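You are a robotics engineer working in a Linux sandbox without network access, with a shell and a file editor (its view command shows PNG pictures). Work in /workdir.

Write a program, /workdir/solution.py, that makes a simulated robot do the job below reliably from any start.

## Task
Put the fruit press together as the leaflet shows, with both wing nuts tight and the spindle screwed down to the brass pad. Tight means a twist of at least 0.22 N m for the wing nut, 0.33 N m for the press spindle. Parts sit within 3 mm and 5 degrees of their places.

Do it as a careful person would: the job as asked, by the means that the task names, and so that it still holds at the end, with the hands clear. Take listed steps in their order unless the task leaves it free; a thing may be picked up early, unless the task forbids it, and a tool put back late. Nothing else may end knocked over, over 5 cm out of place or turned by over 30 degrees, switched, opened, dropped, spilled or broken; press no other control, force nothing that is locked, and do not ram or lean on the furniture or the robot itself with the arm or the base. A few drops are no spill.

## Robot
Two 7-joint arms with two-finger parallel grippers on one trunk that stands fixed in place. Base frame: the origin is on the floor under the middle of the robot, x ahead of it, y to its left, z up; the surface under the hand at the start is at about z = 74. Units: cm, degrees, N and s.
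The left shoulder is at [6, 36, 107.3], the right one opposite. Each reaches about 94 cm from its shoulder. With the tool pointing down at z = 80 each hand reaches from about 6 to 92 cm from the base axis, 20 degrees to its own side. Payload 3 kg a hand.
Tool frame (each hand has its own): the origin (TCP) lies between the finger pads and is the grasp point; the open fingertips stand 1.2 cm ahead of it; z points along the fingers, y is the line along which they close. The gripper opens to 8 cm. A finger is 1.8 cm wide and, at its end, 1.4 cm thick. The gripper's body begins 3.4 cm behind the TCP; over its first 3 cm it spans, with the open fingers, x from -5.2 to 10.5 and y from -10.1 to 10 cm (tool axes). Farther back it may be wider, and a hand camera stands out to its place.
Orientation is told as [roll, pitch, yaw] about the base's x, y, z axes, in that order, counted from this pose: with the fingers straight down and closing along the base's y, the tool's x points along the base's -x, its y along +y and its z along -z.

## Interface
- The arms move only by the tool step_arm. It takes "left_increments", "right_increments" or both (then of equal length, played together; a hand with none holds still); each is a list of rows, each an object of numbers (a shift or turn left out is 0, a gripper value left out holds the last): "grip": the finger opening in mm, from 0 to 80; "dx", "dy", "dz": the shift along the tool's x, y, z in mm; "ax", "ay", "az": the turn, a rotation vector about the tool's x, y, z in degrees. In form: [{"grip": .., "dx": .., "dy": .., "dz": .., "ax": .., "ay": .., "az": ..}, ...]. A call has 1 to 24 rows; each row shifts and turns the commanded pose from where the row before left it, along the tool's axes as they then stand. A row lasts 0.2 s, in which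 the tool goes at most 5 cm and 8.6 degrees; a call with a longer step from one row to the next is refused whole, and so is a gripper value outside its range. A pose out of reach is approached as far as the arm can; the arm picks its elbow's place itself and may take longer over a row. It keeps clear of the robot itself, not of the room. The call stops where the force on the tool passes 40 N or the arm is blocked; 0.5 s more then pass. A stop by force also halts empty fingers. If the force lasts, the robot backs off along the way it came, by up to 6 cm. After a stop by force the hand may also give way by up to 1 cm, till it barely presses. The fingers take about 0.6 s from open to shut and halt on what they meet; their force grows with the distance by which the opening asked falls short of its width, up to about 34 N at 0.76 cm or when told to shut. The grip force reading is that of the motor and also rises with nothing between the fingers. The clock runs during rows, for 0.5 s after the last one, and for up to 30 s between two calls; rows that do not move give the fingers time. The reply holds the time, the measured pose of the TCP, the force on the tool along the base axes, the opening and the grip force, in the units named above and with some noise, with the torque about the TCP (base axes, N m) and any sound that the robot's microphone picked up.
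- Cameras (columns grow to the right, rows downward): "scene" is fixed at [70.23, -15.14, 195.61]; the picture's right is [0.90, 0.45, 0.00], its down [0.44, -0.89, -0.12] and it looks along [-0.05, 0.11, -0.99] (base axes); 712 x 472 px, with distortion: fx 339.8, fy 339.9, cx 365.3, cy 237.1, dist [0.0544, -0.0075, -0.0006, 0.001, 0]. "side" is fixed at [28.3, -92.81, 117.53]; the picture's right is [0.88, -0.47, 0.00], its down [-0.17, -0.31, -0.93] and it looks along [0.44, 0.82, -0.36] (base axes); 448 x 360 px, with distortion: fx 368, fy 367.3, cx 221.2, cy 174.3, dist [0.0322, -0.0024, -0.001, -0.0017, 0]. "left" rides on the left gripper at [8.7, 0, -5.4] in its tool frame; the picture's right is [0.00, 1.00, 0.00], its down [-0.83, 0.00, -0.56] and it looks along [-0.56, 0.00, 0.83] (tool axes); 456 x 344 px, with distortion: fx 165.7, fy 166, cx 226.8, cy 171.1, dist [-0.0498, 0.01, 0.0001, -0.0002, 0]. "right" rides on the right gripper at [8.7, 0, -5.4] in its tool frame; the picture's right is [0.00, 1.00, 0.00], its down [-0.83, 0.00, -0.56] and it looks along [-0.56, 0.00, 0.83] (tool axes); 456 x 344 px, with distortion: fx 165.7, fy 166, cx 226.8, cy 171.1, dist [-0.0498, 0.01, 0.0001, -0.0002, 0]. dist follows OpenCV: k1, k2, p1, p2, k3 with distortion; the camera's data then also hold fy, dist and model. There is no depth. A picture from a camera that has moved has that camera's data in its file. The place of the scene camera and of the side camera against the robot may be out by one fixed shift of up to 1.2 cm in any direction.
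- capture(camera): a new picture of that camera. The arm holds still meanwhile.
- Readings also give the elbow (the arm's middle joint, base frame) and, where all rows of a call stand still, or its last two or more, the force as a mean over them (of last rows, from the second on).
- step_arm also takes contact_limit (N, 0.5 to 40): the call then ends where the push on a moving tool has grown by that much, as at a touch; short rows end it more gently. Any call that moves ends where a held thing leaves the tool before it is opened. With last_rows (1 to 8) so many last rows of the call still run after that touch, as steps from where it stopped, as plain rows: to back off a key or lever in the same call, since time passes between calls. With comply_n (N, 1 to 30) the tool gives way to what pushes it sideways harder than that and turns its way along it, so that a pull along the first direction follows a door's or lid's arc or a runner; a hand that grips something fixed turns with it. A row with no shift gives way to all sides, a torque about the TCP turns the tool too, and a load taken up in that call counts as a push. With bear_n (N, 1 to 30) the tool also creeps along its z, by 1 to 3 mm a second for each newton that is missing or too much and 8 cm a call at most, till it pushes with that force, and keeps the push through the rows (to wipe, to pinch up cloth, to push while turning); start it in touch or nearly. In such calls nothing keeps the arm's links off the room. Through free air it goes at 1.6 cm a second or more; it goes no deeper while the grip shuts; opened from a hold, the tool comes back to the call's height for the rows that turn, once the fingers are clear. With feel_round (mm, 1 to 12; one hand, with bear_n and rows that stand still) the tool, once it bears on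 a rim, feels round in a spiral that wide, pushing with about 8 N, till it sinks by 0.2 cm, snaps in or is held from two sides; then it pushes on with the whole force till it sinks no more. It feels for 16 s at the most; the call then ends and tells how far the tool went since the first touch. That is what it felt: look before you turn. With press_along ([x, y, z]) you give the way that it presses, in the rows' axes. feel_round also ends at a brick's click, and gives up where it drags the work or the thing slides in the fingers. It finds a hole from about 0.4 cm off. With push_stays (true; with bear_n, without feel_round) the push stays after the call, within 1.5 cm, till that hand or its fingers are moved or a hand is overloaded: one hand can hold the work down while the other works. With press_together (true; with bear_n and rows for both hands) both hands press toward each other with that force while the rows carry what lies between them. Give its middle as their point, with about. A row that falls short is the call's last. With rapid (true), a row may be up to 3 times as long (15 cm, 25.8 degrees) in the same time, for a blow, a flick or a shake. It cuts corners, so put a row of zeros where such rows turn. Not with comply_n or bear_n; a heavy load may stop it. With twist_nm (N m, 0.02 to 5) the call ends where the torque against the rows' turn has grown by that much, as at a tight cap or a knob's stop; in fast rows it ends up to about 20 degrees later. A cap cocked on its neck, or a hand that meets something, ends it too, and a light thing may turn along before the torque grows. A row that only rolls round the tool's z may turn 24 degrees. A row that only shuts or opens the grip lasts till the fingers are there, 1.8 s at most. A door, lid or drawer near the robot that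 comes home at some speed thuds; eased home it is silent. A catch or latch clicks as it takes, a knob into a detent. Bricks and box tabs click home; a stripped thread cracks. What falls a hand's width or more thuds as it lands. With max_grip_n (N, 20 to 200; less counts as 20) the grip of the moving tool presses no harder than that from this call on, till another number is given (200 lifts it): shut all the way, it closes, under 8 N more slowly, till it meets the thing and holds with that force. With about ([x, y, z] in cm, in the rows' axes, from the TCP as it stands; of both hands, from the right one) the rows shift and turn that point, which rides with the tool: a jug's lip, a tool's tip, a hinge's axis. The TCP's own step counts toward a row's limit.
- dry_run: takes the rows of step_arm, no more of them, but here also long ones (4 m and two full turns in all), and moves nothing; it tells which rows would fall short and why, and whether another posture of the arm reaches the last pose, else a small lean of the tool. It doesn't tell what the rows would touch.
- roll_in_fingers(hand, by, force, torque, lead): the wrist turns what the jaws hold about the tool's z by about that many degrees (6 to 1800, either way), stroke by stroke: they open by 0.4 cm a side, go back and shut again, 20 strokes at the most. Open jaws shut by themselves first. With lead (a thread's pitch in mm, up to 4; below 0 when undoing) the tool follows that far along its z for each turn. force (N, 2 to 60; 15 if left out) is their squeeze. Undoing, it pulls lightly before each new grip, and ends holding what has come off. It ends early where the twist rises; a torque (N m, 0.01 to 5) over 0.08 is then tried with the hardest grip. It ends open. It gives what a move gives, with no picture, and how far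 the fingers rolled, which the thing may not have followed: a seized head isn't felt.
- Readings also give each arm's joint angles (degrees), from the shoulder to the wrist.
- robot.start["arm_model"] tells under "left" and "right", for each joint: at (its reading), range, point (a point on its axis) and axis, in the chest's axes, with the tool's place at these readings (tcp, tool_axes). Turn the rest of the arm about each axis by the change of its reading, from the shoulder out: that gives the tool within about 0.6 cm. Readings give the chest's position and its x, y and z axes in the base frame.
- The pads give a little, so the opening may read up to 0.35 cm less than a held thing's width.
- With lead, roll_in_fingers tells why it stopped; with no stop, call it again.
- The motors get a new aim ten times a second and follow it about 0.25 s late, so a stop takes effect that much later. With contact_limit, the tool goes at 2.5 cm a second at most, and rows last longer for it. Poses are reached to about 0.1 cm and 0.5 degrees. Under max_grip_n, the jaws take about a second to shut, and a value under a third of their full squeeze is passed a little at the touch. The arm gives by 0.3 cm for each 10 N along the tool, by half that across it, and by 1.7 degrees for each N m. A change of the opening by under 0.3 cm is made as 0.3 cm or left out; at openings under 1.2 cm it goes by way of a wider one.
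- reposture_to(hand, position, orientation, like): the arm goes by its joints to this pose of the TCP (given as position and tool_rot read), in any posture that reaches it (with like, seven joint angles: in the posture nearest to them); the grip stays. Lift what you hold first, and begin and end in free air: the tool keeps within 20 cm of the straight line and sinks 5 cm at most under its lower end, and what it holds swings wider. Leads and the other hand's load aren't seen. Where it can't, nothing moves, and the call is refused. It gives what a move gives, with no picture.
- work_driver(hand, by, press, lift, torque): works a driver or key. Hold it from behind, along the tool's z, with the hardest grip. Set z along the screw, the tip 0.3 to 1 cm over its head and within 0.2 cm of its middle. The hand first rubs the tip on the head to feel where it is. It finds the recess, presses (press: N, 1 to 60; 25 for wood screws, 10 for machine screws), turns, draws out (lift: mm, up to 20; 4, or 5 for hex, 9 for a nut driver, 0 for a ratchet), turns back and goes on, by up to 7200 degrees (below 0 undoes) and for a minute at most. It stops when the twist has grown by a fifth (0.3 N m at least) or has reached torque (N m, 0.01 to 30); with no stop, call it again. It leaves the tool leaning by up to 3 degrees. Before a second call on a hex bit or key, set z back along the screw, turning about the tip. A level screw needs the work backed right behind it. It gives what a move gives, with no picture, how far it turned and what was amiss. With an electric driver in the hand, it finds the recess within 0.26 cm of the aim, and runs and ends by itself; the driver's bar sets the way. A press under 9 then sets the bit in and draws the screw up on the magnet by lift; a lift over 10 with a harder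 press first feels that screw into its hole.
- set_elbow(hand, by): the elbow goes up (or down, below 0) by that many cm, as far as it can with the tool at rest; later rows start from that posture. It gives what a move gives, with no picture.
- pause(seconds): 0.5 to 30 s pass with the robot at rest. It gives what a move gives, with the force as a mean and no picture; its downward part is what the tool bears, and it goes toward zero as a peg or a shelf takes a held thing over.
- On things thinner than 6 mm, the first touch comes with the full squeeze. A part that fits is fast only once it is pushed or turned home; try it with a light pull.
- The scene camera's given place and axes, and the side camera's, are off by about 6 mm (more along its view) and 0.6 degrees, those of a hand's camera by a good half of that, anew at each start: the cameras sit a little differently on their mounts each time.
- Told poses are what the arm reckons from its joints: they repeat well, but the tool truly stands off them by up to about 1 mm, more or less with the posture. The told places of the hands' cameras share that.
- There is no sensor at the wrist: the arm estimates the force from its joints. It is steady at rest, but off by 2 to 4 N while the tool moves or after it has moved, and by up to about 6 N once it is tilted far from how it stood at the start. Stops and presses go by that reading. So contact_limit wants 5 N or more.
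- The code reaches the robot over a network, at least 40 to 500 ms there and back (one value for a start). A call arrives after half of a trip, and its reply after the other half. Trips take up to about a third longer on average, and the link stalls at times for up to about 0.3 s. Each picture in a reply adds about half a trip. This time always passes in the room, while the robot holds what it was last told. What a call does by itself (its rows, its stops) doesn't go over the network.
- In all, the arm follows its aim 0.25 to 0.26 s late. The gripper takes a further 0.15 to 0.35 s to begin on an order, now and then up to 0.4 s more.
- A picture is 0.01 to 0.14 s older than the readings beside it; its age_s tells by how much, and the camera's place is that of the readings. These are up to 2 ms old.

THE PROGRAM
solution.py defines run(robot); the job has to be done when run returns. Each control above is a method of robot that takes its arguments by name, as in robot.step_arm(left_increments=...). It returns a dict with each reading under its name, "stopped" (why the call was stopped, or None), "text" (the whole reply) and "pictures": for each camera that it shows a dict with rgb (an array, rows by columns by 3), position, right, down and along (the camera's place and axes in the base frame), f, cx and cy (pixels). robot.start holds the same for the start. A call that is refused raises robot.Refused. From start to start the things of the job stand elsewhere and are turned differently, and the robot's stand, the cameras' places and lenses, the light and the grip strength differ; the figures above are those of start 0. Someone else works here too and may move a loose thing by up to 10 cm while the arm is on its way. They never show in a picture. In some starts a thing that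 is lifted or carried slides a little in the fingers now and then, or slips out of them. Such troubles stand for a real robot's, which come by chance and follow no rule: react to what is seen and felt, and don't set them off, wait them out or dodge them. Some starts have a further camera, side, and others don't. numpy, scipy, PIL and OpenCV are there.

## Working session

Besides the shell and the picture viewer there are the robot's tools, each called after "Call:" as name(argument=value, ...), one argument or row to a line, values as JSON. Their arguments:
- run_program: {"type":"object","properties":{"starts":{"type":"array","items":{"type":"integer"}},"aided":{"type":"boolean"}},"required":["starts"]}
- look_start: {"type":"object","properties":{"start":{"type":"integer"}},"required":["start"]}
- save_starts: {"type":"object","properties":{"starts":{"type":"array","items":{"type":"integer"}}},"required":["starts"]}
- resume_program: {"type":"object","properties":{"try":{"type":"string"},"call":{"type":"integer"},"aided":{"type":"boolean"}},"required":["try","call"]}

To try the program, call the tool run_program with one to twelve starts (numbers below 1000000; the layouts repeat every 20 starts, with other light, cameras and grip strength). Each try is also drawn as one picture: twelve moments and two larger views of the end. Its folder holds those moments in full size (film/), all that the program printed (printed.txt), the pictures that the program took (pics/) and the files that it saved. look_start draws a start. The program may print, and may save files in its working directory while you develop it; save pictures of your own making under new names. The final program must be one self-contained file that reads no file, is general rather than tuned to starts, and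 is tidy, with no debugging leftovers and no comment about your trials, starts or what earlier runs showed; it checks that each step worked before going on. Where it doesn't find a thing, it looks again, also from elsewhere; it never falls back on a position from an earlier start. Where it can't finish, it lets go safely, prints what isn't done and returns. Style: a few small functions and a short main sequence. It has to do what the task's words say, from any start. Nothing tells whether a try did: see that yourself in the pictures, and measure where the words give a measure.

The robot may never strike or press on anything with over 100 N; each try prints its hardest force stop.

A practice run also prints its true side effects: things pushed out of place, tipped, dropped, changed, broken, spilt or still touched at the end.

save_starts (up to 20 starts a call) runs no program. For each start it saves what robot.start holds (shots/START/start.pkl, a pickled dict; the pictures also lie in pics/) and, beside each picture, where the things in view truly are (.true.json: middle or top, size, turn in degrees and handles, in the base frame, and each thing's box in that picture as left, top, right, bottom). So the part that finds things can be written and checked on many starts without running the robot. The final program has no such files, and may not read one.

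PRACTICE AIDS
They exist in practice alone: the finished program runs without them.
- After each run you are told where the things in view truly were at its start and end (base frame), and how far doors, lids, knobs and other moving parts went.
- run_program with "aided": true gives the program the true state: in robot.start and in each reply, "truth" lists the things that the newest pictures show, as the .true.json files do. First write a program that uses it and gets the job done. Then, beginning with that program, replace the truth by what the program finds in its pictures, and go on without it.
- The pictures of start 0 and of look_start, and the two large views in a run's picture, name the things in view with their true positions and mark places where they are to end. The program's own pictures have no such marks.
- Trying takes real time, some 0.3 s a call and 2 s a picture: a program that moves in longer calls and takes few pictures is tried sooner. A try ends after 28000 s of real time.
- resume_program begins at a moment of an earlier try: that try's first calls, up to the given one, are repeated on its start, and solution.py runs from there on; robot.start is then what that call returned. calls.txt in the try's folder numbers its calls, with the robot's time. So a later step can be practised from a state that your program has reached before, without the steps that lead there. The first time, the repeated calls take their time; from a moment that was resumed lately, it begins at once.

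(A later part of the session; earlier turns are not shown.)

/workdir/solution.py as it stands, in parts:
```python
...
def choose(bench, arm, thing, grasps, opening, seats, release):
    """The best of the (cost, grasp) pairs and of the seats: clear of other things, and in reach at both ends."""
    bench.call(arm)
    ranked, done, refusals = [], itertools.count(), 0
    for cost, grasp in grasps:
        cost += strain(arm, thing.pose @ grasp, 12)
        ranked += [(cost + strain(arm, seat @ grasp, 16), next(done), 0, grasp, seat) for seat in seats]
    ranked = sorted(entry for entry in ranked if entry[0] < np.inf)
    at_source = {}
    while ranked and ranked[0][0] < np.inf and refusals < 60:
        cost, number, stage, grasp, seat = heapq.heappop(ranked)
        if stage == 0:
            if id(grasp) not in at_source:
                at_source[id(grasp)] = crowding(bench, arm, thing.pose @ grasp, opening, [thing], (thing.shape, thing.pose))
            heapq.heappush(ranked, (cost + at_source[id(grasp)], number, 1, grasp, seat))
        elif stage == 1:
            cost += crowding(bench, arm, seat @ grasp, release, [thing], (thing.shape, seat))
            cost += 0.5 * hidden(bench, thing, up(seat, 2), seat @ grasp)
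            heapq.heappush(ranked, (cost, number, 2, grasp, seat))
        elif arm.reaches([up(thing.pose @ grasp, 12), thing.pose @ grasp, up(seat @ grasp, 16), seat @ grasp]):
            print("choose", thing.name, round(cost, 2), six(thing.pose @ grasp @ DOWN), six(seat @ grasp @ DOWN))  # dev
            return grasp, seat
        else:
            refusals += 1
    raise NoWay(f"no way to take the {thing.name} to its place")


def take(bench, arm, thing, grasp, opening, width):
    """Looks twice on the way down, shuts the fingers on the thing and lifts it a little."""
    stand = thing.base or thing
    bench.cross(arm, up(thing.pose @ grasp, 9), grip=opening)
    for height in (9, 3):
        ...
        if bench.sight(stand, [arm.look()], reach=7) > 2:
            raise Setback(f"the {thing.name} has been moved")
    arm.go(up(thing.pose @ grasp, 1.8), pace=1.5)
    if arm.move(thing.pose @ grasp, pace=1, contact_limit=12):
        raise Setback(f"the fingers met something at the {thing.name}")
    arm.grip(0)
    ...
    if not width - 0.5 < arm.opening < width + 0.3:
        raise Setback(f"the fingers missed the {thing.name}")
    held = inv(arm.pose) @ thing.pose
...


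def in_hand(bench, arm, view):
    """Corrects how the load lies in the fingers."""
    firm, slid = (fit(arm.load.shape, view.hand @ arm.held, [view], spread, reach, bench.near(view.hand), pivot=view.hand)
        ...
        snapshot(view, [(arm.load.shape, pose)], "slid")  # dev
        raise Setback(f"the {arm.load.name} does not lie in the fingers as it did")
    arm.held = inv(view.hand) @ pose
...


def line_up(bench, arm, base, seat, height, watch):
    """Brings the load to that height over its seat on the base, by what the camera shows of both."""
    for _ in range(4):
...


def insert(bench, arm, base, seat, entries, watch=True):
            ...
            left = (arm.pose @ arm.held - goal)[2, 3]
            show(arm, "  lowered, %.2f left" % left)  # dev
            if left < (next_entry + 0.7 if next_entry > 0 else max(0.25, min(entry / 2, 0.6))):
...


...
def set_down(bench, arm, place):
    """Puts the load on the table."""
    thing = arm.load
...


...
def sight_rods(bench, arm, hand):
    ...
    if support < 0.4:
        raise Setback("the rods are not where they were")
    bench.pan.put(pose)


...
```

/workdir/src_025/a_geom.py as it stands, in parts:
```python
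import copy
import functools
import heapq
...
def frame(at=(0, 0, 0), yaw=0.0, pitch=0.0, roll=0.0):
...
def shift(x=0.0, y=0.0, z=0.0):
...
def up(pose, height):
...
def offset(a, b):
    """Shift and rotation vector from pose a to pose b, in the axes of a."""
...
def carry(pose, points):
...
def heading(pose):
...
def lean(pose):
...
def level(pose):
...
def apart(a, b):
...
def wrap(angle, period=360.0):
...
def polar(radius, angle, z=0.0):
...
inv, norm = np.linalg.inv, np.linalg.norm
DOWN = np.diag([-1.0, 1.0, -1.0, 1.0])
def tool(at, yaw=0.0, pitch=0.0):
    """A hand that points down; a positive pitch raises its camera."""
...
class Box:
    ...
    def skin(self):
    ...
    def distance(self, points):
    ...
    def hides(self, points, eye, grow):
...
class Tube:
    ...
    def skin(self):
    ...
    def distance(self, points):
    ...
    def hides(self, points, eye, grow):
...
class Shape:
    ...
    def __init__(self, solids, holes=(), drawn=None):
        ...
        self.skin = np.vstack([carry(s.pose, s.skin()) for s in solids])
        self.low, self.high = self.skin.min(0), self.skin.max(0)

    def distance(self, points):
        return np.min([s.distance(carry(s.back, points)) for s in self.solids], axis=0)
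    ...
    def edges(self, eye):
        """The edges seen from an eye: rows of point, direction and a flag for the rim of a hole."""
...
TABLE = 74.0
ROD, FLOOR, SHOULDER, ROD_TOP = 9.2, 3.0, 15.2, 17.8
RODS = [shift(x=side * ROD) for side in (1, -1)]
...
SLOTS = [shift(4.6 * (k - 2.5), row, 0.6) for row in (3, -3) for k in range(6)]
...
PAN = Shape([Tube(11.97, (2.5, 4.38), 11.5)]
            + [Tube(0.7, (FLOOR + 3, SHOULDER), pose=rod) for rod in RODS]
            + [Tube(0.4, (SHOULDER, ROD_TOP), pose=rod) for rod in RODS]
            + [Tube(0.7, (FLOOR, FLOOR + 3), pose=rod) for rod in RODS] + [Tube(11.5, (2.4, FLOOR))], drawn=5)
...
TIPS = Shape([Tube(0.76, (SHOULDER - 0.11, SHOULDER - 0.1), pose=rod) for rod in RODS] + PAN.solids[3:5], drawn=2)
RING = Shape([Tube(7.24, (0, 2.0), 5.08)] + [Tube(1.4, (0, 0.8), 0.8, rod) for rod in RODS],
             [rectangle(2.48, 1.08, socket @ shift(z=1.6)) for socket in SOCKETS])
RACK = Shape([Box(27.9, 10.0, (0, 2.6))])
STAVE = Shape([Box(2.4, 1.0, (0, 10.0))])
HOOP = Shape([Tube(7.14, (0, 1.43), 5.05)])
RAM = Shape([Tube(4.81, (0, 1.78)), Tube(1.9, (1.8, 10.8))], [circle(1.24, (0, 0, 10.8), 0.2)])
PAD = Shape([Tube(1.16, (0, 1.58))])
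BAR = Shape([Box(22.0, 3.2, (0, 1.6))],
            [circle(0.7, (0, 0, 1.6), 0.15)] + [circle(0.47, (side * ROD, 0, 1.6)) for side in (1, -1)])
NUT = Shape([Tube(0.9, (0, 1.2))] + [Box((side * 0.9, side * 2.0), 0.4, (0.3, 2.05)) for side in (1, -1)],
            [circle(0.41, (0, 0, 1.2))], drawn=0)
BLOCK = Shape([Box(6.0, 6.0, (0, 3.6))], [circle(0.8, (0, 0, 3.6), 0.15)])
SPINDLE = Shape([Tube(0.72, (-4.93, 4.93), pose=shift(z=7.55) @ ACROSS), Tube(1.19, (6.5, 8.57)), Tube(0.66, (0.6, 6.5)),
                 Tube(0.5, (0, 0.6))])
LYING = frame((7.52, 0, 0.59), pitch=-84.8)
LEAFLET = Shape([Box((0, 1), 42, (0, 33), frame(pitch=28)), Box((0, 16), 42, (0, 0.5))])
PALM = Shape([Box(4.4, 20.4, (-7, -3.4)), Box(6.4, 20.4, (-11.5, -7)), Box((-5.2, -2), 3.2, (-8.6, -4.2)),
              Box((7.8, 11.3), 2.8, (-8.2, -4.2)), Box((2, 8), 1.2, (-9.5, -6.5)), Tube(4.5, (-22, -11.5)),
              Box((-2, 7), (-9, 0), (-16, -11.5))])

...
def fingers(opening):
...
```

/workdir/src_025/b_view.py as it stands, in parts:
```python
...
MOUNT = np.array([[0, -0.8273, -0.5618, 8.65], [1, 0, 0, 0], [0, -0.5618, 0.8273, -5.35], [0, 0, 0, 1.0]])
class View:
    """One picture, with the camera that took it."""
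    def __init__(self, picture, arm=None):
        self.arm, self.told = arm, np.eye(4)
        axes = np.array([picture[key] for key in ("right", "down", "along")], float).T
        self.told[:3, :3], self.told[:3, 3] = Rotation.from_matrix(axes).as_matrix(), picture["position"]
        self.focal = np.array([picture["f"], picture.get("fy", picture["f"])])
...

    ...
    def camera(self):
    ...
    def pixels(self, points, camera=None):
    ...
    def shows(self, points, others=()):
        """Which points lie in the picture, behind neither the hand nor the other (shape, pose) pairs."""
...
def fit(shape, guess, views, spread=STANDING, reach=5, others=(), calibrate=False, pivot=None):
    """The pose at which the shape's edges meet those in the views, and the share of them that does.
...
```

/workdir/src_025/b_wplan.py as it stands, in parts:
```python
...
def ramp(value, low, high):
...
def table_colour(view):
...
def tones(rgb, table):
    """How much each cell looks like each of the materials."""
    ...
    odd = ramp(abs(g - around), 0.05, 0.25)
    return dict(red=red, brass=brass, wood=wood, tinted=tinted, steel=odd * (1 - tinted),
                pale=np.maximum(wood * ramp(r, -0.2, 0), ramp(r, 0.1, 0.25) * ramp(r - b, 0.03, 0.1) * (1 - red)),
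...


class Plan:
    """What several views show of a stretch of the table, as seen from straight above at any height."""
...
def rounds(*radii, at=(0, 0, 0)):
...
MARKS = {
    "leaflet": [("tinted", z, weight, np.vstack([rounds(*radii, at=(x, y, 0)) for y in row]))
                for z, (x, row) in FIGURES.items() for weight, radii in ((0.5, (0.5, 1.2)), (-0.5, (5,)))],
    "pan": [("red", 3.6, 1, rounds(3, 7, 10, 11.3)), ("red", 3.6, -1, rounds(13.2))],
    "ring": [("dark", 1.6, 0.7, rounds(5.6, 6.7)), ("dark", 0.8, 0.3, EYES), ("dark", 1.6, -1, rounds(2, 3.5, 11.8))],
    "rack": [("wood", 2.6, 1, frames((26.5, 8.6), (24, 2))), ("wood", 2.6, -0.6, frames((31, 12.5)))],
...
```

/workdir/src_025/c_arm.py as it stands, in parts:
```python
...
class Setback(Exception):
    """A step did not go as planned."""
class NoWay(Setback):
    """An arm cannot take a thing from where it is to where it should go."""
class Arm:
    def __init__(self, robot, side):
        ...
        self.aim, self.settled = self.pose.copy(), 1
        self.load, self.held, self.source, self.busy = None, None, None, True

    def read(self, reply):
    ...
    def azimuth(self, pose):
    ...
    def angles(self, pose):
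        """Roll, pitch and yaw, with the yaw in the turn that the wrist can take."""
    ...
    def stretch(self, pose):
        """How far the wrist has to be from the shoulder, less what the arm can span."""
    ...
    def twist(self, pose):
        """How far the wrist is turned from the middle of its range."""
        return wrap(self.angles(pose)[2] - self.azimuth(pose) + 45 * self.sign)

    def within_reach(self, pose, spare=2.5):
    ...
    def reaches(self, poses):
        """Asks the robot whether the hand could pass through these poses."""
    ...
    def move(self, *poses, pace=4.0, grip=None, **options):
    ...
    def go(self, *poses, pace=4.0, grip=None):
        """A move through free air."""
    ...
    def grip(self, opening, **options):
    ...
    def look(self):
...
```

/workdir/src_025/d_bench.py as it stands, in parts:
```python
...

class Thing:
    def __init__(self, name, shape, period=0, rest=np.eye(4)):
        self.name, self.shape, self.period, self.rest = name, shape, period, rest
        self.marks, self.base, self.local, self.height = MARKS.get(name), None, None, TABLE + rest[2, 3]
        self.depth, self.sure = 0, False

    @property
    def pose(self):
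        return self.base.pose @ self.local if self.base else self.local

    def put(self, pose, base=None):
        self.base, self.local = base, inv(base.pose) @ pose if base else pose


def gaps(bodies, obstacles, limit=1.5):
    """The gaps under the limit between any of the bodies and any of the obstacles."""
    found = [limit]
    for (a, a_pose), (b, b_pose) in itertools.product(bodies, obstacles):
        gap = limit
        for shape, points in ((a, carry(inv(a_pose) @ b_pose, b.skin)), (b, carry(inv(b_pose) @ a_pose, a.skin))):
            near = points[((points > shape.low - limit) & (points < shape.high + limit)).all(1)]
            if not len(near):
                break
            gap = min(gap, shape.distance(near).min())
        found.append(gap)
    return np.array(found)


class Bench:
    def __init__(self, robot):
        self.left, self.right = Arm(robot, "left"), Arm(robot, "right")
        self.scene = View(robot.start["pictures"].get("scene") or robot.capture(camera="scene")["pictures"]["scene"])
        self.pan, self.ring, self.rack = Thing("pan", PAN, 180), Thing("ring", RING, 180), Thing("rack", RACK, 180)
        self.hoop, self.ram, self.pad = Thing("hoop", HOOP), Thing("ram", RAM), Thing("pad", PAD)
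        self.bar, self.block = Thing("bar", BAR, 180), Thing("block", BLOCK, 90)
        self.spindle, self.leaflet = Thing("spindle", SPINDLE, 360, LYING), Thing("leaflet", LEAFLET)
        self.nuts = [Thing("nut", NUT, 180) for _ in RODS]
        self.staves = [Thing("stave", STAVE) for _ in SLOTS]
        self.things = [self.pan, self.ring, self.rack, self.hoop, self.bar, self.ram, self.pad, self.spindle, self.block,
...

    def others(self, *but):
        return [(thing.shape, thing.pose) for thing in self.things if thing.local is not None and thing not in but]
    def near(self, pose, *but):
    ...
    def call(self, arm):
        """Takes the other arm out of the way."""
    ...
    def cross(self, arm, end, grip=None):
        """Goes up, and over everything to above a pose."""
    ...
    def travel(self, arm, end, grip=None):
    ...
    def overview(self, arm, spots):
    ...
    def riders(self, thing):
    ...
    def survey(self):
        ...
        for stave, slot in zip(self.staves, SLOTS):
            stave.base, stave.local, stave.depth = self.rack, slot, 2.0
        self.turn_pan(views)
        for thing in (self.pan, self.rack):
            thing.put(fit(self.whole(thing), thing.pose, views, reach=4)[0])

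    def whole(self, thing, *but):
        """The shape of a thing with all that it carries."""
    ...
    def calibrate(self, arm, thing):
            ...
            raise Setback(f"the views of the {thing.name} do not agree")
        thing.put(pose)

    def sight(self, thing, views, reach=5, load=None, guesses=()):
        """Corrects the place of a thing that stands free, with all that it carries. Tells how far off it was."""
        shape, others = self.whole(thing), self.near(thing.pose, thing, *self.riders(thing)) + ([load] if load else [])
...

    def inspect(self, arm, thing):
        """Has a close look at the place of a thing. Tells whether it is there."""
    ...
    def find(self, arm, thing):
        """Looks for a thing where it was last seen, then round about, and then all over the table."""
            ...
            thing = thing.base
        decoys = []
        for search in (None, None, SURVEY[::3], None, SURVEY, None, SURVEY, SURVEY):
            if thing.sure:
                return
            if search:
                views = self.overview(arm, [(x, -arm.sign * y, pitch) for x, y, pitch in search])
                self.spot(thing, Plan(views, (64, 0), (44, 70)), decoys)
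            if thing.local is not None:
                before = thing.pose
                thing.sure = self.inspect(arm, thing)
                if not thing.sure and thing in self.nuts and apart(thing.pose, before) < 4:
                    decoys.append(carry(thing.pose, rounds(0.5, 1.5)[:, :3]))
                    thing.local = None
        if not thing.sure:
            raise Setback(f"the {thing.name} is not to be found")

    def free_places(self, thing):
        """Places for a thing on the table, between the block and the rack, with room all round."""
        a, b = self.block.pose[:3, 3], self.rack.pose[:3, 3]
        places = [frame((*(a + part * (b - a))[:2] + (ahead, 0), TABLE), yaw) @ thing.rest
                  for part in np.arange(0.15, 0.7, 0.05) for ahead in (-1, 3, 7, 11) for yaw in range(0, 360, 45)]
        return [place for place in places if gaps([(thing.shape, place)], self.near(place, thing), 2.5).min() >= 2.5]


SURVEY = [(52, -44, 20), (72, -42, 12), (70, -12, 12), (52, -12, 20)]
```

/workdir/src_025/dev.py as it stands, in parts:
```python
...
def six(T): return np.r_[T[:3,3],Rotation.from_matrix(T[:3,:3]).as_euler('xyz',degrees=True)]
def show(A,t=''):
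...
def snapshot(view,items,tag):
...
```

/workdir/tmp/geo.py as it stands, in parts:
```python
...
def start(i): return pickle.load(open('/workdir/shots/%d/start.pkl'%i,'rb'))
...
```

View /workdir/start0/pics/000_scene.png

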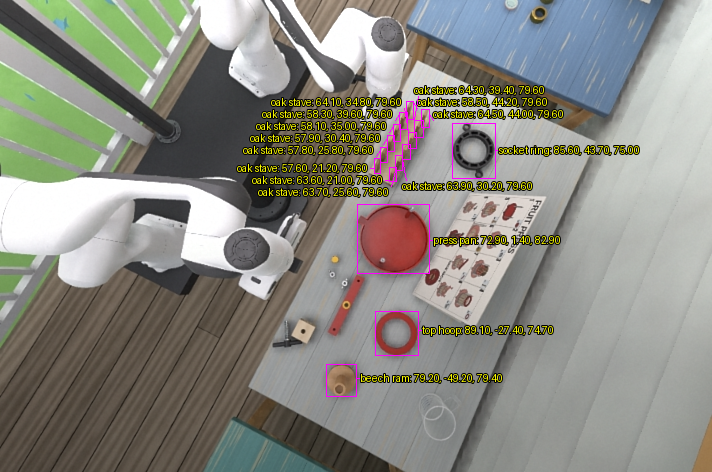

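```bash
cd /workdir && python3 - <<'EOF'
import re
def sub(f,a,b,n=1):
    s=open(f).read(); assert s.count(a)>=1,(f,a); open(f,'w').write(s.replace(a,b) if n==0 else s.replace(a,b,n))
# ---- geometry
sub('src/a_geom.py','import copy\n','import collections\nimport copy\n')
sub('src/a_geom.py','''        self.low, self.high = self.skin.min(0), self.skin.max(0)
''','''        self.low, self.high = self.skin.min(0), self.skin.max(0)
        self.middle = (self.low + self.high) / 2
''')
sub('src/a_geom.py','''              Box((-2, 7), (-9, 0), (-16, -11.5))])''','''              Box((-2, 7), (-9, 0), (-16, -11.5)), Tube(5.5, (-29, -22))])''')
sub('src/b_view.py','''        self.arm, self.told = arm, np.eye(4)
''','''        self.arm, self.told = arm, np.eye(4)
        self.raw = picture, arm and (arm.pose.copy(), arm.opening, arm.side)  # dev
''')
sub('src/b_wplan.py','''    return dict(red=red, brass=brass, wood=wood, tinted=tinted, steel=odd * (1 - tinted),''','''    return dict(red=red, brass=brass, wood=wood, oak=wood * ramp(r - b, 0.3, 0.4), tinted=tinted, steel=odd * (1 - tinted),''')
sub('src/b_wplan.py','''("red", 3.6, 1, rounds(3, 7, 10, 11.3))''','''("red", 3.6, 1, rounds(9.3, 10.3, 11.3))''')
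sub('src/c_arm.py','''        return wrap(self.angles(pose)[2] - self.azimuth(pose) + 45 * self.sign)''','''        return wrap(heading(pose @ DOWN) - self.azimuth(pose) + 45 * self.sign)''')
sub('src/c_arm.py','''        self.load, self.held, self.source, self.busy = None, None, None, True''','''        self.load, self.held, self.busy, self.calibrated = None, None, True, False''')
EOF
cat > src/b_xcloud.py <<'EOF'


# ---------------------------------------------------------------- finding a thing that lies anyhow

CUBE, CUBES = 0.4, (90, 90, 56)


class Cloud:
    """How much each small cube over a stretch of the table looks like a thing of that shape and tone.
    What the other things hide counts neither way, and what those of a like colour explain counts little."""

    def __init__(self, views, shape, tone, others, alike, middle):
        self.corner, self.shape, self.random = np.r_[middle[:2] - 18, TABLE - 1.4], shape, np.random.default_rng(0)
        cubes = np.indices(CUBES).reshape(3, -1).T * CUBE + self.corner
        votes = np.array([map_coordinates(tones(view.soft, table_colour(view))[tone], view.pixels(cubes).T[::-1], order=0)
                          for view in views])
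        likely = (votes.sum(0) > 1.3) & (cubes[:, 2] > TABLE)
        self.cubes, total, count = cubes[likely], 0, 0
        for view, vote in zip(views, votes[:, likely]):
            eye, shown = view.camera[:3, 3], view.shows(self.cubes, others)
            behind = eye + (self.cubes - eye) * (eye[2] - TABLE) / np.maximum(eye[2] - self.cubes[:, 2:], 0.1)
            total, count = total + shown * (vote * np.where(view.shows(behind, alike), 2, 1.15) - 1), count + shown
        self.values = np.where(count > 0, total / np.maximum(count, len(views) / 2), -0.5)
        self.volume = np.full(CUBES, -1.0)
        self.volume[likely.reshape(CUBES)] = self.values
        points = self.random.uniform(shape.low - 1.5, shape.high + 1.5, (20000, 3))
        depth = shape.distance(points)
        self.core, self.shell = points[depth < -0.1][:120], points[(depth > 0.9) & (depth < 1.5)][:120]

    def scores(self, poses):
        """For each pose, how well the cloud fills the shape and leaves its surroundings free."""
        def values(points):
            cells = (poses[:, :3, :3] @ points.T + poses[:, :3, 3:] - self.corner[:, None]) / CUBE
            return map_coordinates(self.volume, cells.swapaxes(0, 1), order=1, cval=-0.3)

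        return values(self.core).mean(1) - np.maximum(values(self.shell), 0).mean(1)

    def shaken(self, poses, size):
        """The poses, each turned and shifted at random about a point of the shape."""
        steps, pivots = np.tile(np.eye(4), (len(poses), 1, 1)), self.random.choice(self.core, len(poses))
        steps[:, :3, :3] = Rotation.from_rotvec(self.random.normal(0, 0.25 * size, (len(poses), 3))).as_matrix()
        steps[:, :3, 3] = pivots - (steps[:, :3, :3] @ pivots[..., None])[..., 0] + self.random.normal(0, 0.5 * size, pivots.shape)
        return poses @ steps

    def candidates(self, steepest, count=10):
        """Poses that fit the cloud well, differ from each other and lean by no more than that angle."""
        def rated(poses):
            return np.where(poses[:, 2, 2] >= np.cos(np.radians(steepest)), self.scores(poses), -np.inf)

        if not len(self.values) or self.values.max() < 0.2:
            return []
        weights, poses = np.maximum(self.values, 0) ** 2, np.tile(np.eye(4), (8000, 1, 1))
        poses[:, :3, :3] = Rotation.from_quat(self.random.normal(size=(len(poses), 4))).as_matrix()
        poses[:, :3, 3] = (self.random.choice(self.cubes, len(poses), p=weights / weights.sum())
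                           - (poses[:, :3, :3] @ self.random.choice(self.core, len(poses))[..., None])[..., 0])
        poses = poses[np.argsort(-rated(poses))[:200]]
        scores = rated(poses)
        for size in np.geomspace(1.5, 0.15, 150):
            tried = self.shaken(poses, size)
            new = rated(tried)
            poses, scores = np.where((new > scores)[:, None, None], tried, poses), np.maximum(new, scores)
        found = []
        for pose in poses[np.argsort(-scores)]:
            if all(self.shape.distance(carry(inv(other) @ pose, self.shape.skin)).max() > 0.35 for other in found):
                found.append(pose)
            if len(found) == count:
                break
        return found
EOF
python3 - <<'EOF'
def sub(f,a,b):
    s=open(f).read(); assert s.count(a)==1,(f,a,s.count(a)); open(f,'w').write(s.replace(a,b))
f='/workdir/src/d_bench.py'
s=open(f).read()
a=s.index('class Thing:'); b=s.index('def gaps(')
s=s[:a]+'''class Thing:
    """A thing's shape and looks, and where it is: on the table, on another thing (its base) or, when askew, anyhow."""

    def __init__(self, name, shape, tone, period=0, rest=np.eye(4), twin=np.eye(4)):
        self.name, self.shape, self.tone, self.period, self.rest, self.twin = name, shape, tone, period, rest, twin
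        self.marks, self.base, self.local, self.height = MARKS.get(name), None, None, TABLE + rest[2, 3]
        self.depth, self.sure, self.askew, self.seats = 0, False, False, []

    @property
    def pose(self):
        return self.base.pose @ self.local if self.base else self.local

    @property
    def middle(self):
        return carry(self.pose, self.shape.middle)

    def put(self, pose, base=None):
        self.base, self.local = base, inv(base.pose) @ pose if base else pose

    def seat(self, base, seat, depth):
        self.base, self.local, self.height, self.depth, self.askew = base, seat, base.height + seat[2, 3], depth, False

    def lay(self, pose, askew=False):
        self.base, self.local, self.height, self.depth, self.askew = None, pose, pose[2, 3], 3 * askew, askew

    def settle(self, pose):
        """Takes a pose for one of the seats that the thing may be in, or for its rest on the table, if it is near enough."""
        pose = min((pose, pose @ self.twin), key=lambda pose: lean(pose @ inv(self.rest)))
        for base, seat, depth in self.seats:
            if lean(pose) < 5 and apart(pose, base.pose @ seat) < 0.5:
                return self.seat(base, seat, depth)
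        resting = pose @ inv(self.rest)
        if lean(resting) < 4 and abs(resting[2, 3] - TABLE) < 0.4:
            return self.lay(up(level(resting), TABLE - resting[2, 3]) @ self.rest)
        return self.lay(pose, askew=True)


'''+s[b:]
a=s.index('        self.left, self.right = Arm('); b=s.index('    def others(')
s=s[:a]+'''        self.arms = self.left, self.right = Arm(robot, "left"), Arm(robot, "right")
        self.scene = View(robot.start["pictures"].get("scene") or robot.capture(camera="scene")["pictures"]["scene"])
        self.pan, self.ring = Thing("pan", PAN, "red", 180), Thing("ring", RING, "dark", 180)
        self.rack, self.block = Thing("rack", RACK, "pale", 180), Thing("block", BLOCK, "pale", 90)
        self.hoop, self.bar = Thing("hoop", HOOP, "red"), Thing("bar", BAR, "red", 180)
        self.ram, self.pad = Thing("ram", RAM, "oak"), Thing("pad", PAD, "brass", twin=frame((0, 0, 1.58), roll=180))
        self.spindle = Thing("spindle", SPINDLE, "dark", 360, LYING, frame(yaw=180))
        self.nuts = [Thing("nut", NUT, "steel", 180) for _ in RODS]
        self.staves = [Thing("stave", STAVE, "oak", 180, twin=frame((0, 0, 10), roll=180)) for _ in SLOTS]
        self.leaflet, self.top = Thing("leaflet", LEAFLET, "tinted"), None
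        self.things = [self.pan, self.ring, self.rack, self.hoop, self.bar, self.ram, self.pad, self.spindle, self.block,
                       self.leaflet, *self.nuts, *self.staves]

'''+s[b:]
a=s.index('    def sight('); b=s.index('    def inspect(')
s=s[:a]+'''    def measure(self, thing, views, reach, load=None, guesses=(), least=0.5):
        """The place of a thing, with all that it carries, by views that have to show that share of its edges."""
        shape, others = self.whole(thing), self.near(thing.pose, thing, *self.riders(thing)) + ([load] if load else [])
        guesses = [up(guess, thing.height - guess[2, 3]) for guess in (thing.pose, *guesses)]
        spread = (1.5, 1.5, 0.04, 0, 0, 10 * bool(thing.period))
        pose, support = max((fit(shape, guess, views, spread, reach, others, pivot=level(guess)) for guess in guesses),
                            key=lambda result: result[1])
        print("  sight", thing.name, offset(thing.pose, pose), round(support, 2))  # dev
        if support < least:
            snapshot(views[0], [(shape, pose)], "lost")  # dev
            raise Setback(f"the {thing.name} is not where it was")
        return pose

    def sight(self, thing, views, reach=5, load=None, guesses=()):
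        """Corrects the place of a thing. Tells how far off it was."""
        before, pose = thing.pose, self.measure(thing, views, reach, load, guesses, 0.35 if thing.askew else 0.5)
        thing.put(pose, thing.base)
        return apart(pose, before)

'''+s[b:]
a=s.index('        decoys = []\n')
s=s[:a]+'''        decoys = []
        for spots in (None, None, SURVEY[::3], None, SURVEY, None, SURVEY, SURVEY):
            if thing.sure or not thing.marks:
                break
            if spots:
                views = self.overview(arm, [(x, -arm.sign * y, pitch) for x, y, pitch in spots])
                self.spot(thing, Plan(views, (64, 0), (44, 70)), decoys)
            if thing.local is not None:
                before = thing.pose
                thing.sure = self.inspect(arm, thing)
                if not thing.sure and thing in self.nuts and apart(thing.pose, before) < 4:
                    decoys.append(carry(thing.pose, rounds(0.5, 1.5)[:, :3]))
                    thing.local = None
        if not thing.sure:
            thing.askew = thing.name in PINCHES and thing.local is not None
            raise Setback(f"the {thing.name} is not to be seen in its place")

    def locate(self, thing, views, middle, guesses):
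        """The pose near a point, however it leans, that the views bear out best, and a score for it."""
        others = self.near(shift(*middle), thing)
        alike = [(other.shape, other.pose) for other in self.things
                 if other.tone == thing.tone and other is not thing and other.local is not None]
        cloud, results = Cloud(views, thing.shape, thing.tone, others, alike, middle), []
        for guess in [*guesses, *cloud.candidates(65 if thing in (self.ring, self.hoop) else 180)]:
            pose, support = fit(thing.shape, guess, views, (0.6, 0.6, 0.6, 8, 8, 8), 4, others, pivot=guess @ shift(*thing.shape.middle))
            results.append((support + cloud.scores(pose[None])[0], pose))
            print("    cand", six(pose @ shift(*thing.shape.middle)), round(support, 2), round(results[-1][0] - support, 2))  # dev
        return max(results, key=lambda result: result[0], default=(0, thing.pose))

    def search(self, arm, thing):
        """Looks from all sides for a thing that may lie anyhow: where it was last, then round about. Tells whether it is found."""
        last, seats = np.r_[thing.middle[:2], TABLE + 3], [base.pose @ seat for base, seat, _ in thing.seats]
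        for at in [last] + [last + polar(22, angle) for angle in range(0, 360, 60)]:
            views = [self.view(arm, at, 27, yaw * arm.sign, pitch) for yaw, pitch in ((60, 0), (-20, 30), (-130, 0))]
            score, pose = self.locate(thing, views, at, [seat for seat in seats if apart(seat, shift(*at)) < 20])
            keep_search(self, thing, views, at, score, pose)  # dev
            if score > 0.6:
                thing.lay(pose, askew=True)
                views += [self.view(arm, thing.middle, 16, yaw * arm.sign, pitch) for yaw, pitch in ((-150, 10), (-45, -10), (40, 20))]
                score, pose = self.locate(thing, views, thing.middle, [pose])
                keep_search(self, thing, views, thing.middle, score, pose)  # dev
                if score > 0.8:
                    thing.settle(pose)
                    thing.sure = True
                    return True
        thing.lay(shift(*last[:2], TABLE) @ thing.rest)
        return False

    def free_places(self, thing, rests):
        """Poses for a thing on the roomiest stretches of the table, in any of those ways of resting."""
        spots, places = np.mgrid[24:104:2, -70:70:2, TABLE + 2.5:TABLE + 3].reshape(3, -1).T, []
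        room = np.min([shape.distance(carry(inv(pose), spots)) for shape, pose in self.others(thing)]
                      + [[2 + cv2.pointPolygonTest(self.top, spot[:2].tolist(), True) for spot in spots]], axis=0)
        rests = [shift(*-carry(rest, thing.shape.middle)[:2]) @ rest for rest in rests]
        need = max(5, 0.85 * norm(carry(rests[0], thing.shape.skin)[:, :2], axis=1).max())
        for _ in range(24):
            if room.max() > need:
                spot = spots[room.argmax()]
                room[norm(spots - spot, axis=1) < 6] = 0
                places += [frame((*spot[:2], TABLE), yaw) @ rest for yaw in range(0, 360, 30) for rest in rests]
        return [place for place in places if gaps([(thing.shape, place)], self.near(place, thing)).min() >= 1.5]


SURVEY = [(52, -44, 20), (72, -42, 12), (70, -12, 12), (52, -12, 20)]
'''
open(f,'w').write(s)
sub(f,'''            stave.base, stave.local, stave.depth = self.rack, slot, 2.0
''','''            stave.seat(self.rack, slot, 2.0)
''')
sub(f,'''            thing.put(fit(self.whole(thing), thing.pose, views, reach=4)[0])
''','''            thing.put(fit(self.whole(thing), thing.pose, views, reach=4)[0])
        self.top = cv2.convexHull(np.vstack([carry(thing.pose, thing.shape.skin)[:, :2] for thing in self.things[:9]]).astype(np.float32))
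''')
sub(f,'''        thing.put(pose)

    def measure''','''        thing.put(pose)
        arm.calibrated = True

    def measure''')
EOF
```

```text
(no output)
```

```bash
cd /workdir && sed -i 's/def seat(self, base, seat, depth)/def attach(self, base, seat, depth)/; s/return self.seat(base, seat, depth)/return self.attach(base, seat, depth)/; s/stave.seat(self.rack/stave.attach(self.rack/' src/d_bench.py
cat > src/e_hands.py <<'EOF'


# ---------------------------------------------------------------- choosing a grasp

Grasp = collections.namedtuple("Grasp", "cost pose width play")

WALL = [frame(yaw=angle) for angle in range(0, 360, 15)]
PINCHES = {
    "stave": [(0.1 * abs(z - 6.5), frame((0, 0, z), yaw), width) for z in (1.2, 3.5, 5, 6.5, 8.8) for yaw, width in ((0, 1.0), (90, 2.4))],
    "ring": [(0, turn @ shift(0, 6.15, 1.0), 2.2) for turn in WALL],
    "hoop": [(0, turn @ shift(0, 6.1, 0.7), 2.1) for turn in WALL],
    "ram": [(0, turn @ shift(z=z), 3.8) for turn in WALL[:12] for z in (6, 9.6)],
    "pad": [(0, turn @ shift(z=0.8), 2.35) for turn in WALL[:12]],
    "bar": [(0.2 * abs(x), frame((x, 0, 0.8), roll=roll), width) for x in (-6, -3, 0, 3, 6) for roll, width in ((0, 3.2), (90, 1.6))],
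    "nut": [(0, shift(z=0.6), 1.7)],
    "spindle": [(0, shift(z=z), 1.3) for z in (3, 4.8)] + [(0.1 * abs(y), frame((0, y, 7.55), roll=90), 1.4) for y in (-3.6, -2.4, 2.4, 3.6)],
}


def turns(pose, step):
    return [pose @ frame(yaw=yaw) for yaw in range(0, 360, step)]


def wall_grasps(radius, z, width):
    return [Grasp(0.015 * abs(pitch), turn @ tool((0, radius, z + 0.006 * abs(pitch)), yaw, pitch), width, 2.2)
            for turn in WALL for yaw in (0, 180) for pitch in (0, 15, 28, -15)]


def top_grasps(z, width, step, pitches=(0, 15, -15, 28), play=1.6):
    return [Grasp(0.015 * abs(pitch), tool((0, 0, z + 0.006 * abs(pitch)), yaw, pitch), width, play)
            for yaw in range(0, 360, step) for pitch in pitches]


def pinches(thing):
    """Grasps from above, at any slant, for a thing that may lie anyhow."""
    slants = [frame(pitch=pitch) @ frame(yaw=yaw) for pitch in range(0, 360, 10) for yaw in (0, 180)]
    grasps = [(cost, middle @ slant, width) for cost, middle, width in PINCHES[thing.name] for slant in slants]
    return [Grasp(cost + back + 0.01 * lean(thing.pose @ pose @ DOWN), pose @ shift(z=-back), width, 1.3)
            for cost, pose, width in grasps if lean(thing.pose @ pose @ DOWN) < 44 for back in (0.2, 0.6, 0.9, 1.15)]


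def crowding(bench, hand, opening, thing, pose, but=()):
    """A cost for a hand that holds a thing at that pose: how near it comes to other things and to the table."""
    if carry(hand, fingers(opening).skin)[:, 2].min() < TABLE + 0.08:
        return np.inf
    obstacles, own = [(shape, place) for shape, place in bench.others(thing, *but) if apart(place, hand) < 45], (thing.shape, pose)
    palm = np.r_[gaps([(PALM, hand)], obstacles + [own]), min(1.5, carry(hand, PALM.skin)[:, 2].min() - TABLE)]
    tips = np.r_[gaps([(fingers(opening), hand)], obstacles, 1.0), gaps([(fingers(opening), hand)], [own], 0.2) * 5]
    if min(palm.min() - 0.2, tips.min() - 0.1) < 0:
        return np.inf
    return ((1.5 - palm) ** 2).sum() + ((1.0 - tips) ** 2).sum()


def in_the_way(hand, opening, things):
    return [thing for thing in things if gaps([(PALM, hand), (fingers(opening), hand)], [(thing.shape, thing.pose)]).min() < 0.5]


def hidden(bench, thing, pose, hand):
    """Whether another stave stands between the hand's camera and the foot of a stave."""
    eye, foot = up(hand @ MOUNT, 2)[:3, 3], carry(pose, [(0, 0, 0.5)])
    return any(shape.hides(carry(inv(place), foot), carry(inv(place), eye), 0.3)[0]
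               for shape, place in bench.near(pose, thing) if shape is STAVE is thing.shape)


def strain(arm, hand, rise):
    """A cost for a hand's pose: how near it lies to the ends of the arm's reach and of the wrist's turn."""
    slant, twist = lean(hand @ DOWN), arm.twist(hand)
    if slant > 73 or abs(twist) > 155 or slant > 45 and (hand[2, 0] < 0.65 or not -30 < arm.sign * twist < 120):
        return np.inf
    near, far = sorted((arm.stretch(hand), arm.stretch(up(hand, rise))))
    if far > -0.6:
        return np.inf
    return (0.03 * max(0, far + 5) ** 2 + 0.5 * max(0, -52 - near) + 0.02 * max(0, abs(twist) - 135)
            + abs(twist) * (0.008 if slant > 45 else 0.001) + 0.02 * max(0, slant - 45))


def choose(bench, arm, thing, grasps, seats, movable=()):
    """The best grasp and seat: clear of other things, or of as many of the movable ones as may be, and in reach at both ends."""
    order, refusals = itertools.count(), 0
    queue = sorted((grasp.cost + strain(arm, thing.pose @ grasp.pose, 12), next(order), 0, grasp, None) for grasp in grasps)
    while queue and queue[0][0] < np.inf and refusals < 60:
        cost, _, stage, grasp, seat = heapq.heappop(queue)
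        hand = (thing.pose if seat is None else seat) @ grasp.pose
        if stage == 0:
            extra = crowding(bench, hand, grasp.width + grasp.play, thing, thing.pose, movable)
            onward = [(extra + 3 * len(in_the_way(hand, grasp.width + grasp.play, movable)), None)] if extra < np.inf else []
        elif stage == 1:
            onward = [(strain(arm, seat @ grasp.pose, 16), seat) for seat in seats]
        elif stage == 2:
            onward = [(crowding(bench, hand, grasp.width + 1.2, thing, seat) + 0.5 * hidden(bench, thing, up(seat, 2), hand), seat)]
        else:
            bench.call(arm)
            if arm.reaches([up(thing.pose @ grasp.pose, 12), thing.pose @ grasp.pose, up(hand, 16), hand]):
                print("choose", thing.name, round(cost, 2), six(thing.pose @ grasp.pose @ DOWN), six(hand @ DOWN))  # dev
                return grasp, seat
            onward, refusals = [], refusals + 1
        for extra, seat in onward:
            if extra < np.inf:
                heapq.heappush(queue, (cost + extra, next(order), stage + 1, grasp, seat))
    raise NoWay(f"no way to take the {thing.name} to its place")


# ---------------------------------------------------------------- taking and placing

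FIRM, SLID = (0.1, 0.05, 0.04, 0.2, 0.25, 0.3), (0.6, 0.08, 0.6, 0.5, 8, 0.5)
ASIDE = [np.eye(4)] * 2 + [shift(*polar(0.15, angle)) for angle in (0, 180, 90, 270)] + [frame(yaw=yaw) for yaw in (0.7, -0.7)]


def over(hand, height):
    """A hand's pose on its way down, with the fingers on either side of what they are to take."""
    way = np.array([0, 0, 1]) - hand[2, 1] * hand[:3, 1]
    return shift(*way * height / norm(way)) @ hand


def take(bench, arm, thing, grasp):
    """Looks twice on the way down, shuts the fingers on the thing and lifts it a little."""
    stand = thing.base or thing
    bench.cross(arm, up(over(thing.pose @ grasp.pose, 3), 6), grip=grasp.width + grasp.play)
    for height in (6, 0):
        arm.go(up(over(thing.pose @ grasp.pose, 3), height), pace=2.5)
        if bench.sight(stand, [arm.look()], reach=4 if thing.askew else 7) > 2:
            raise Setback(f"the {thing.name} has been moved")
    hand = thing.pose @ grasp.pose
    arm.go(over(hand, 1.8), pace=1.5)
    if arm.move(hand, pace=1, contact_limit=12) and apart(arm.pose, hand) > 0.3:
        raise Setback(f"the fingers met something at the {thing.name}")
    arm.grip(0)
    show(arm, "  shut")  # dev
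    if not grasp.width - 0.5 < arm.opening < grasp.width + 0.3:
        raise Setback(f"the fingers missed the {thing.name}")
    held = inv(arm.pose) @ thing.pose
    arm.load, arm.held = thing, shift(y=(inv(grasp.pose) - held)[1, 3]) @ held
    thing.seats = [(thing.base, thing.local, thing.depth)] if thing.base else []
    thing.base, thing.local = None, None
    if arm.move(up(arm.aim, max(2.5, thing.depth + 1)), pace=0.5, contact_limit=25):
        raise Setback(f"the {thing.name} does not come free")


def in_hand(bench, arm, view):
    """Corrects how the load lies in the fingers."""
    def result(slide, spread, reach):
        return fit(arm.load.shape, view.hand @ slide @ arm.held, [view], spread, reach, bench.near(view.hand), pivot=view.hand)

    firm, slid = result(np.eye(4), FIRM, 3), result(np.eye(4), SLID, 9)
    if max(firm[1], slid[1]) < 0.6:
        sag = inv(view.hand)[:3, 2] * (-1, 0, -1)
        slid = max((result(shift(*drop * sag) @ frame(pitch=pitch), SLID, 9) for drop in (0, 0.7) for pitch in (0, -8, 8, -18, 18)),
                   key=lambda result: result[1])
    pose, support = slid if slid[1] > firm[1] + 0.08 else firm
    print("  held", offset(view.hand, firm[0] @ inv(arm.held)), round(firm[1], 2), offset(view.hand, slid[0] @ inv(arm.held)), round(slid[1], 2))  # dev
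    if support < 0.5:
        snapshot(view, [(arm.load.shape, pose)], "slid")  # dev
        raise Setback(f"the {arm.load.name} does not lie in the fingers as it did")
    arm.held = inv(view.hand) @ pose
    return arm.load.shape, pose


def watch(bench, arm, base, reach):
    """Corrects the places of the load and of its base by a picture. The load hides too much of the pan or block to go by."""
    view = arm.look()
    load = in_hand(bench, arm, view)
    if base is bench.pan:
        if apart(bench.measure(base, [view], reach, load, least=0.3), base.pose) > 1.2:
            raise Setback("the pan has been moved")
    elif base is not bench.block:
        bench.sight(base, [view], reach, load)
    snapshot(view, [load, (bench.whole(base), base.pose)], "up")  # dev


def line_up(bench, arm, base, seat, height):
    """Brings the load to that height over its seat on the base, by what the camera shows of both."""
    for _ in range(4):
        arm.go(up(base.pose @ seat, height) @ inv(arm.held), pace=2)
        watch(bench, arm, base, 4)
        miss = offset(up(base.pose @ seat, height), arm.pose @ arm.held)
        print("  miss", miss)  # dev
        if norm(miss[:2]) < 0.15 and norm(miss[3:]) < 1:
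            break


def lower(bench, arm, goal, entry, end):
    """Lowers the load past the height at which it meets its counterpart, and on to the end. Tells how high it stays."""
    arm.go(up(goal, entry + 0.3) @ inv(arm.held))
    caught = arm.move(up(goal, entry - 0.7 if entry - end > 3 else entry - 0.5) @ inv(arm.held), pace=0.3, contact_limit=8)
    if not caught and entry - end > 3:
        in_hand(bench, arm, arm.look())
        caught = lean(arm.pose @ arm.held) > 2
    if not caught:
        arm.move(up(goal, end) @ inv(arm.held), pace=0.4, contact_limit=10)
    show(arm, "  lowered, %.2f left" % (arm.pose @ arm.held - goal)[2, 3])  # dev
    return (arm.pose @ arm.held - goal)[2, 3]


def insert(bench, arm, base, seat, entries):
    """Puts the load in its seat on the base; at the heights of the entries it meets its counterpart."""
    thing = arm.load
    thing.seats.append((base, seat, entries[0]))
    bench.cross(arm, up(base.pose @ seat, entries[0] + 0.5) @ inv(arm.held))
    watch(bench, arm, base, 6)
    for entry, next_entry in zip(entries, [*entries[1:], -1.0]):
        for aside in ASIDE:
            line_up(bench, arm, base, seat, entry + 0.4)
            left = lower(bench, arm, base.pose @ seat @ aside, entry, next_entry + 0.5)
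            if left < (next_entry + 0.7 if next_entry > 0 else max(0.25, min(entry / 2, 0.6))):
                break
        else:
            raise Setback(f"the {thing.name} does not go in")
    release(arm, 1.25).attach(base, seat, entries[0])
    verify(bench, arm, thing)


def release(arm, play):
    """Opens the fingers and draws them back. Tells what they held."""
    thing, arm.load = arm.load, None
    thing.lay(arm.pose @ arm.held, askew=True)
    arm.grip(min(8, arm.opening + play))
    arm.go(arm.aim @ shift(z=-4.5), pace=1.5)
    return thing


def verify(bench, arm, thing):
    """Checks by a picture that a thing has stayed in its seat."""
    view = arm.look()
    pose, support = fit(thing.shape, thing.pose, [view], (0.3, 0.3, 0.3, 3, 3, 3), 4, bench.near(thing.pose, thing))
    miss = offset(thing.pose, pose)
    print("  stands", miss, round(support, 2))  # dev
    snapshot(view, [(thing.shape, pose)], "stands")  # dev
    if support < 0.35 or norm(miss[:2]) > 0.45 or miss[2] > 0.6 or norm(miss[3:5]) > 6:
        thing.lay(thing.pose, askew=True)
        raise Setback(f"the {thing.name} does not sit in its place")


def set_down(bench, arm, place):
    """Puts the load on the table."""
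    bench.travel(arm, up(place, 2) @ inv(arm.held))
    in_hand(bench, arm, arm.look())
    arm.go(up(place, 0.8) @ inv(arm.held), pace=1)
    arm.move(up(place, -0.3) @ inv(arm.held), pace=0.25, contact_limit=6)
    show(arm, "  set down, %.2f left" % (arm.pose @ arm.held - place)[2, 3])  # dev
    thing = release(arm, 1.6)
    thing.settle(place)
    thing.sure, thing.askew = False, thing.askew or not thing.marks


def move_aside(bench, arm, thing, suits):
    """Moves a thing to a free place on the table that suits the next step, with this arm or else the other."""
    places = [*filter(suits, bench.free_places(thing, [thing.rest]))]
    for helper in sorted(bench.arms, key=lambda helper: helper is not arm):
        try:
            grasp, place = choose(bench, helper, thing, pinches(thing), places)
        except NoWay:
            continue
        take(bench, helper, thing, grasp)
        return set_down(bench, helper, place)
    raise NoWay(f"no way to move the {thing.name}")


def fetch(bench, arm, thing, grasps, base, seats):
    """Takes a thing by a grasp that suits one of the seats on the base, and tells which. If it lies badly, it is moved first."""
    def suits(place):
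        return any(strain(arm, place @ grasp.pose, 12) < 0.6 and crowding(bench, place @ grasp.pose, grasp.width + 2, thing, place) < 1
                   for grasp in grasps)

    for last in (False, True):
        bench.find(arm, base)
        bench.find(bench.nearer(thing) if thing in bench.nuts else arm, thing)
        try:
            grasp, seat = choose(bench, arm, thing, grasps, [base.pose @ seat for seat in seats])
        except NoWay:
            if last or thing.base or suits(thing.pose):
                raise
            move_aside(bench, arm, thing, suits)
        else:
            seat = inv(base.pose) @ seat
            take(bench, arm, thing, grasp)
            return seat


def transfer(bench, arm, thing, grasps, base, seats, entries):
    insert(bench, arm, base, fetch(bench, arm, thing, grasps, base, seats), entries)


def sight_rods(bench, arm):
    """Corrects the pan's place by a look straight down each rod."""
    bench.find(arm, bench.pan)
    views = []
    for rod in RODS:
        eye = carry(bench.pan.pose @ rod, (0, 0, ROD_TOP + 8.5))
        hands = [frame(eye, arm.azimuth(shift(*eye)) + yaw) @ DOWN @ shift(*-MOUNT[:3, 3]) for yaw in range(0, 360, 30)]
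        bench.travel(arm, arm.within_reach(min(hands, key=lambda hand: strain(arm, hand, 2) + 0.002 * abs(arm.twist(hand))), 0.6))
        views.append(arm.look())
    pose, support = fit(TIPS, up(bench.pan.pose, TABLE - bench.pan.pose[2, 3]), views, reach=6)
    print("  rods", offset(bench.pan.pose, pose), round(support, 2))  # dev
    for v in views: snapshot(v, [(TIPS, pose)], "rod")  # dev
    if support < 0.4:
        raise Setback("the rods are not where they were")
    bench.pan.put(pose)
EOF
grep -n "choose\|rods\|  held\|miss\|lowered\|stands" runs/025_start2/printed.txt | tail -32
```

```text
315:  miss [-0.04  0.03  0.03 -0.11 -0.24  0.05]
317:  lowered, 0.02 left t=656.2 [52.03 -0.65 89.35 -0.3  15.1  89.  ] F [1.9 0.  2. ] T [ 0.06  0.12 -0.01] open 2.26 43.9 stopped in row 3 (right hand): the force on the tool changed 
318:  stands [ 0.05  0.09  0.18  0.18  0.08 -0.  ] 0.68
322:choose bar 0.04 [ 49.67 -49.18  75.5    0.     0.    66.2 ] [52.12 -0.76 90.78  0.    0.   88.63]
323:  rods [-0.03  0.09 -0.09  0.    0.    0.42] 0.84
329:  held [ 0.03  0.07 -0.02  0.01 -0.19 -0.22] 0.67 [ 0.06  0.05 -0.08  0.12 -1.13  0.08] 0.7
330:  held [ 0.04  0.01 -0.04  0.01 -0.24  0.07] 0.68 [ 0.06  0.02 -0.08  0.04 -1.05 -0.04] 0.73
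332:  miss [-0.1  -0.01  0.16 -0.02 -0.23 -0.16]
334:  lowered, 0.17 left t=694.5 [52.11 -0.71 90.83  0.3   0.   88.9 ] F [ 3.3 -0.8 -1.2] T [0.3  0.44 0.13] open 3.19 44.1 stopped in row 8 (right hand): the force on the tool changed 
335:  stands [ 0.12 -0.01  0.06  0.07 -0.44 -0.21] 0.94
341:choose nut 0.94 [ 32.71 -32.12  75.5    0.     0.   125.  ] [51.87 -9.99 93.29  0.    0.   89.05]
345:  held [-0.06  0.04 -0.02 -0.   -0.01 -0.  ] 0.67 [ 0.12  0.03 -0.12  0.01 -1.13 -0.  ] 0.62
348:  miss [ 0.12  0.18 -0.03 -0.1  -0.11  0.06]
349:  held [ 0.01  0.01  0.    0.    0.   -0.  ] 0.75 [-0.04  0.02  0.04  0.02 -0.41 -0.  ] 0.75
352:  miss [ 0.03  0.05  0.08 -0.1  -0.11  0.06]
380:  stands [-0.13 -0.08  0.07  0.2  -1.09  0.  ] 1.0
386:choose nut 1.02 [ 39.37 -16.36  75.5    0.     0.     0.  ] [52.24  8.51 93.32  0.    0.   88.82]
390:  held [-0.03  0.   -0.01 -0.   -0.01 -0.  ] 1.0 [-0.03  0.   -0.   -0.03 -2.42 -0.  ] 1.0
393:  miss [ 0.18  0.09 -0.04 -0.    0.01  0.58]
394:  held [ 0.   -0.01 -0.   -0.   -0.01  0.  ] 1.0 [ 0.09 -0.01 -0.05 -0.03 -1.9  -0.  ] 1.0
397:  miss [ 0.01  0.03 -0.02 -0.01  0.02  0.1 ]
439:  stands [ 0.08 -0.09  0.13  0.14  1.08 -0.  ] 1.0
447:choose spindle 0.53 [ 32.39 -46.94  75.61  -0.   -20.   125.53] [ 36.   -40.3   79.44  -0.    64.8   29.97]
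452:  held [-0.02 -0.01 -0.03  0.27  0.03 -0.37] 0.67 [-0.06 -0.01 -0.06  0.77 -1.02 -0.37] 0.75
453:  held [-0.02  0.03  0.    0.09 -0.02 -0.07] 0.72 [-0.03  0.03 -0.02  0.15 -0.61 -0.04] 0.7
455:  miss [ 0.01  0.04  0.02 -0.15 -0.04  0.16]
457:  lowered, -0.11 left t=1090.4 [ 36.07 -40.34  79.46  -0.9   66.    29.6 ] F [ 2.1 -1.5  3.6] T [-0.08 -0.56 -0.32] open 1.27 44.3 stopped in row 9 (right hand): the force on the tool changed 
458:  stands [ 0.06 -0.11 -0.14  0.03 -1.1   0.39] 0.86
460:choose spindle 0.09 [ 35.59 -40.53  82.48   0.     0.   121.33] [51.95 -0.85 98.3   0.    0.   88.49]
464:  held [ 0.    0.06 -0.03 -0.    0.05 -0.17] 0.85 [-0.04  0.06 -0.07 -0.03  0.92 -0.33] 0.79
467:  miss [ 0.02 -0.11 -0.   -0.05 -0.1   0.41]
487:  stands [ 0.08  0.02 -0.02  0.15 -0.2  -0.92] 0.45
```

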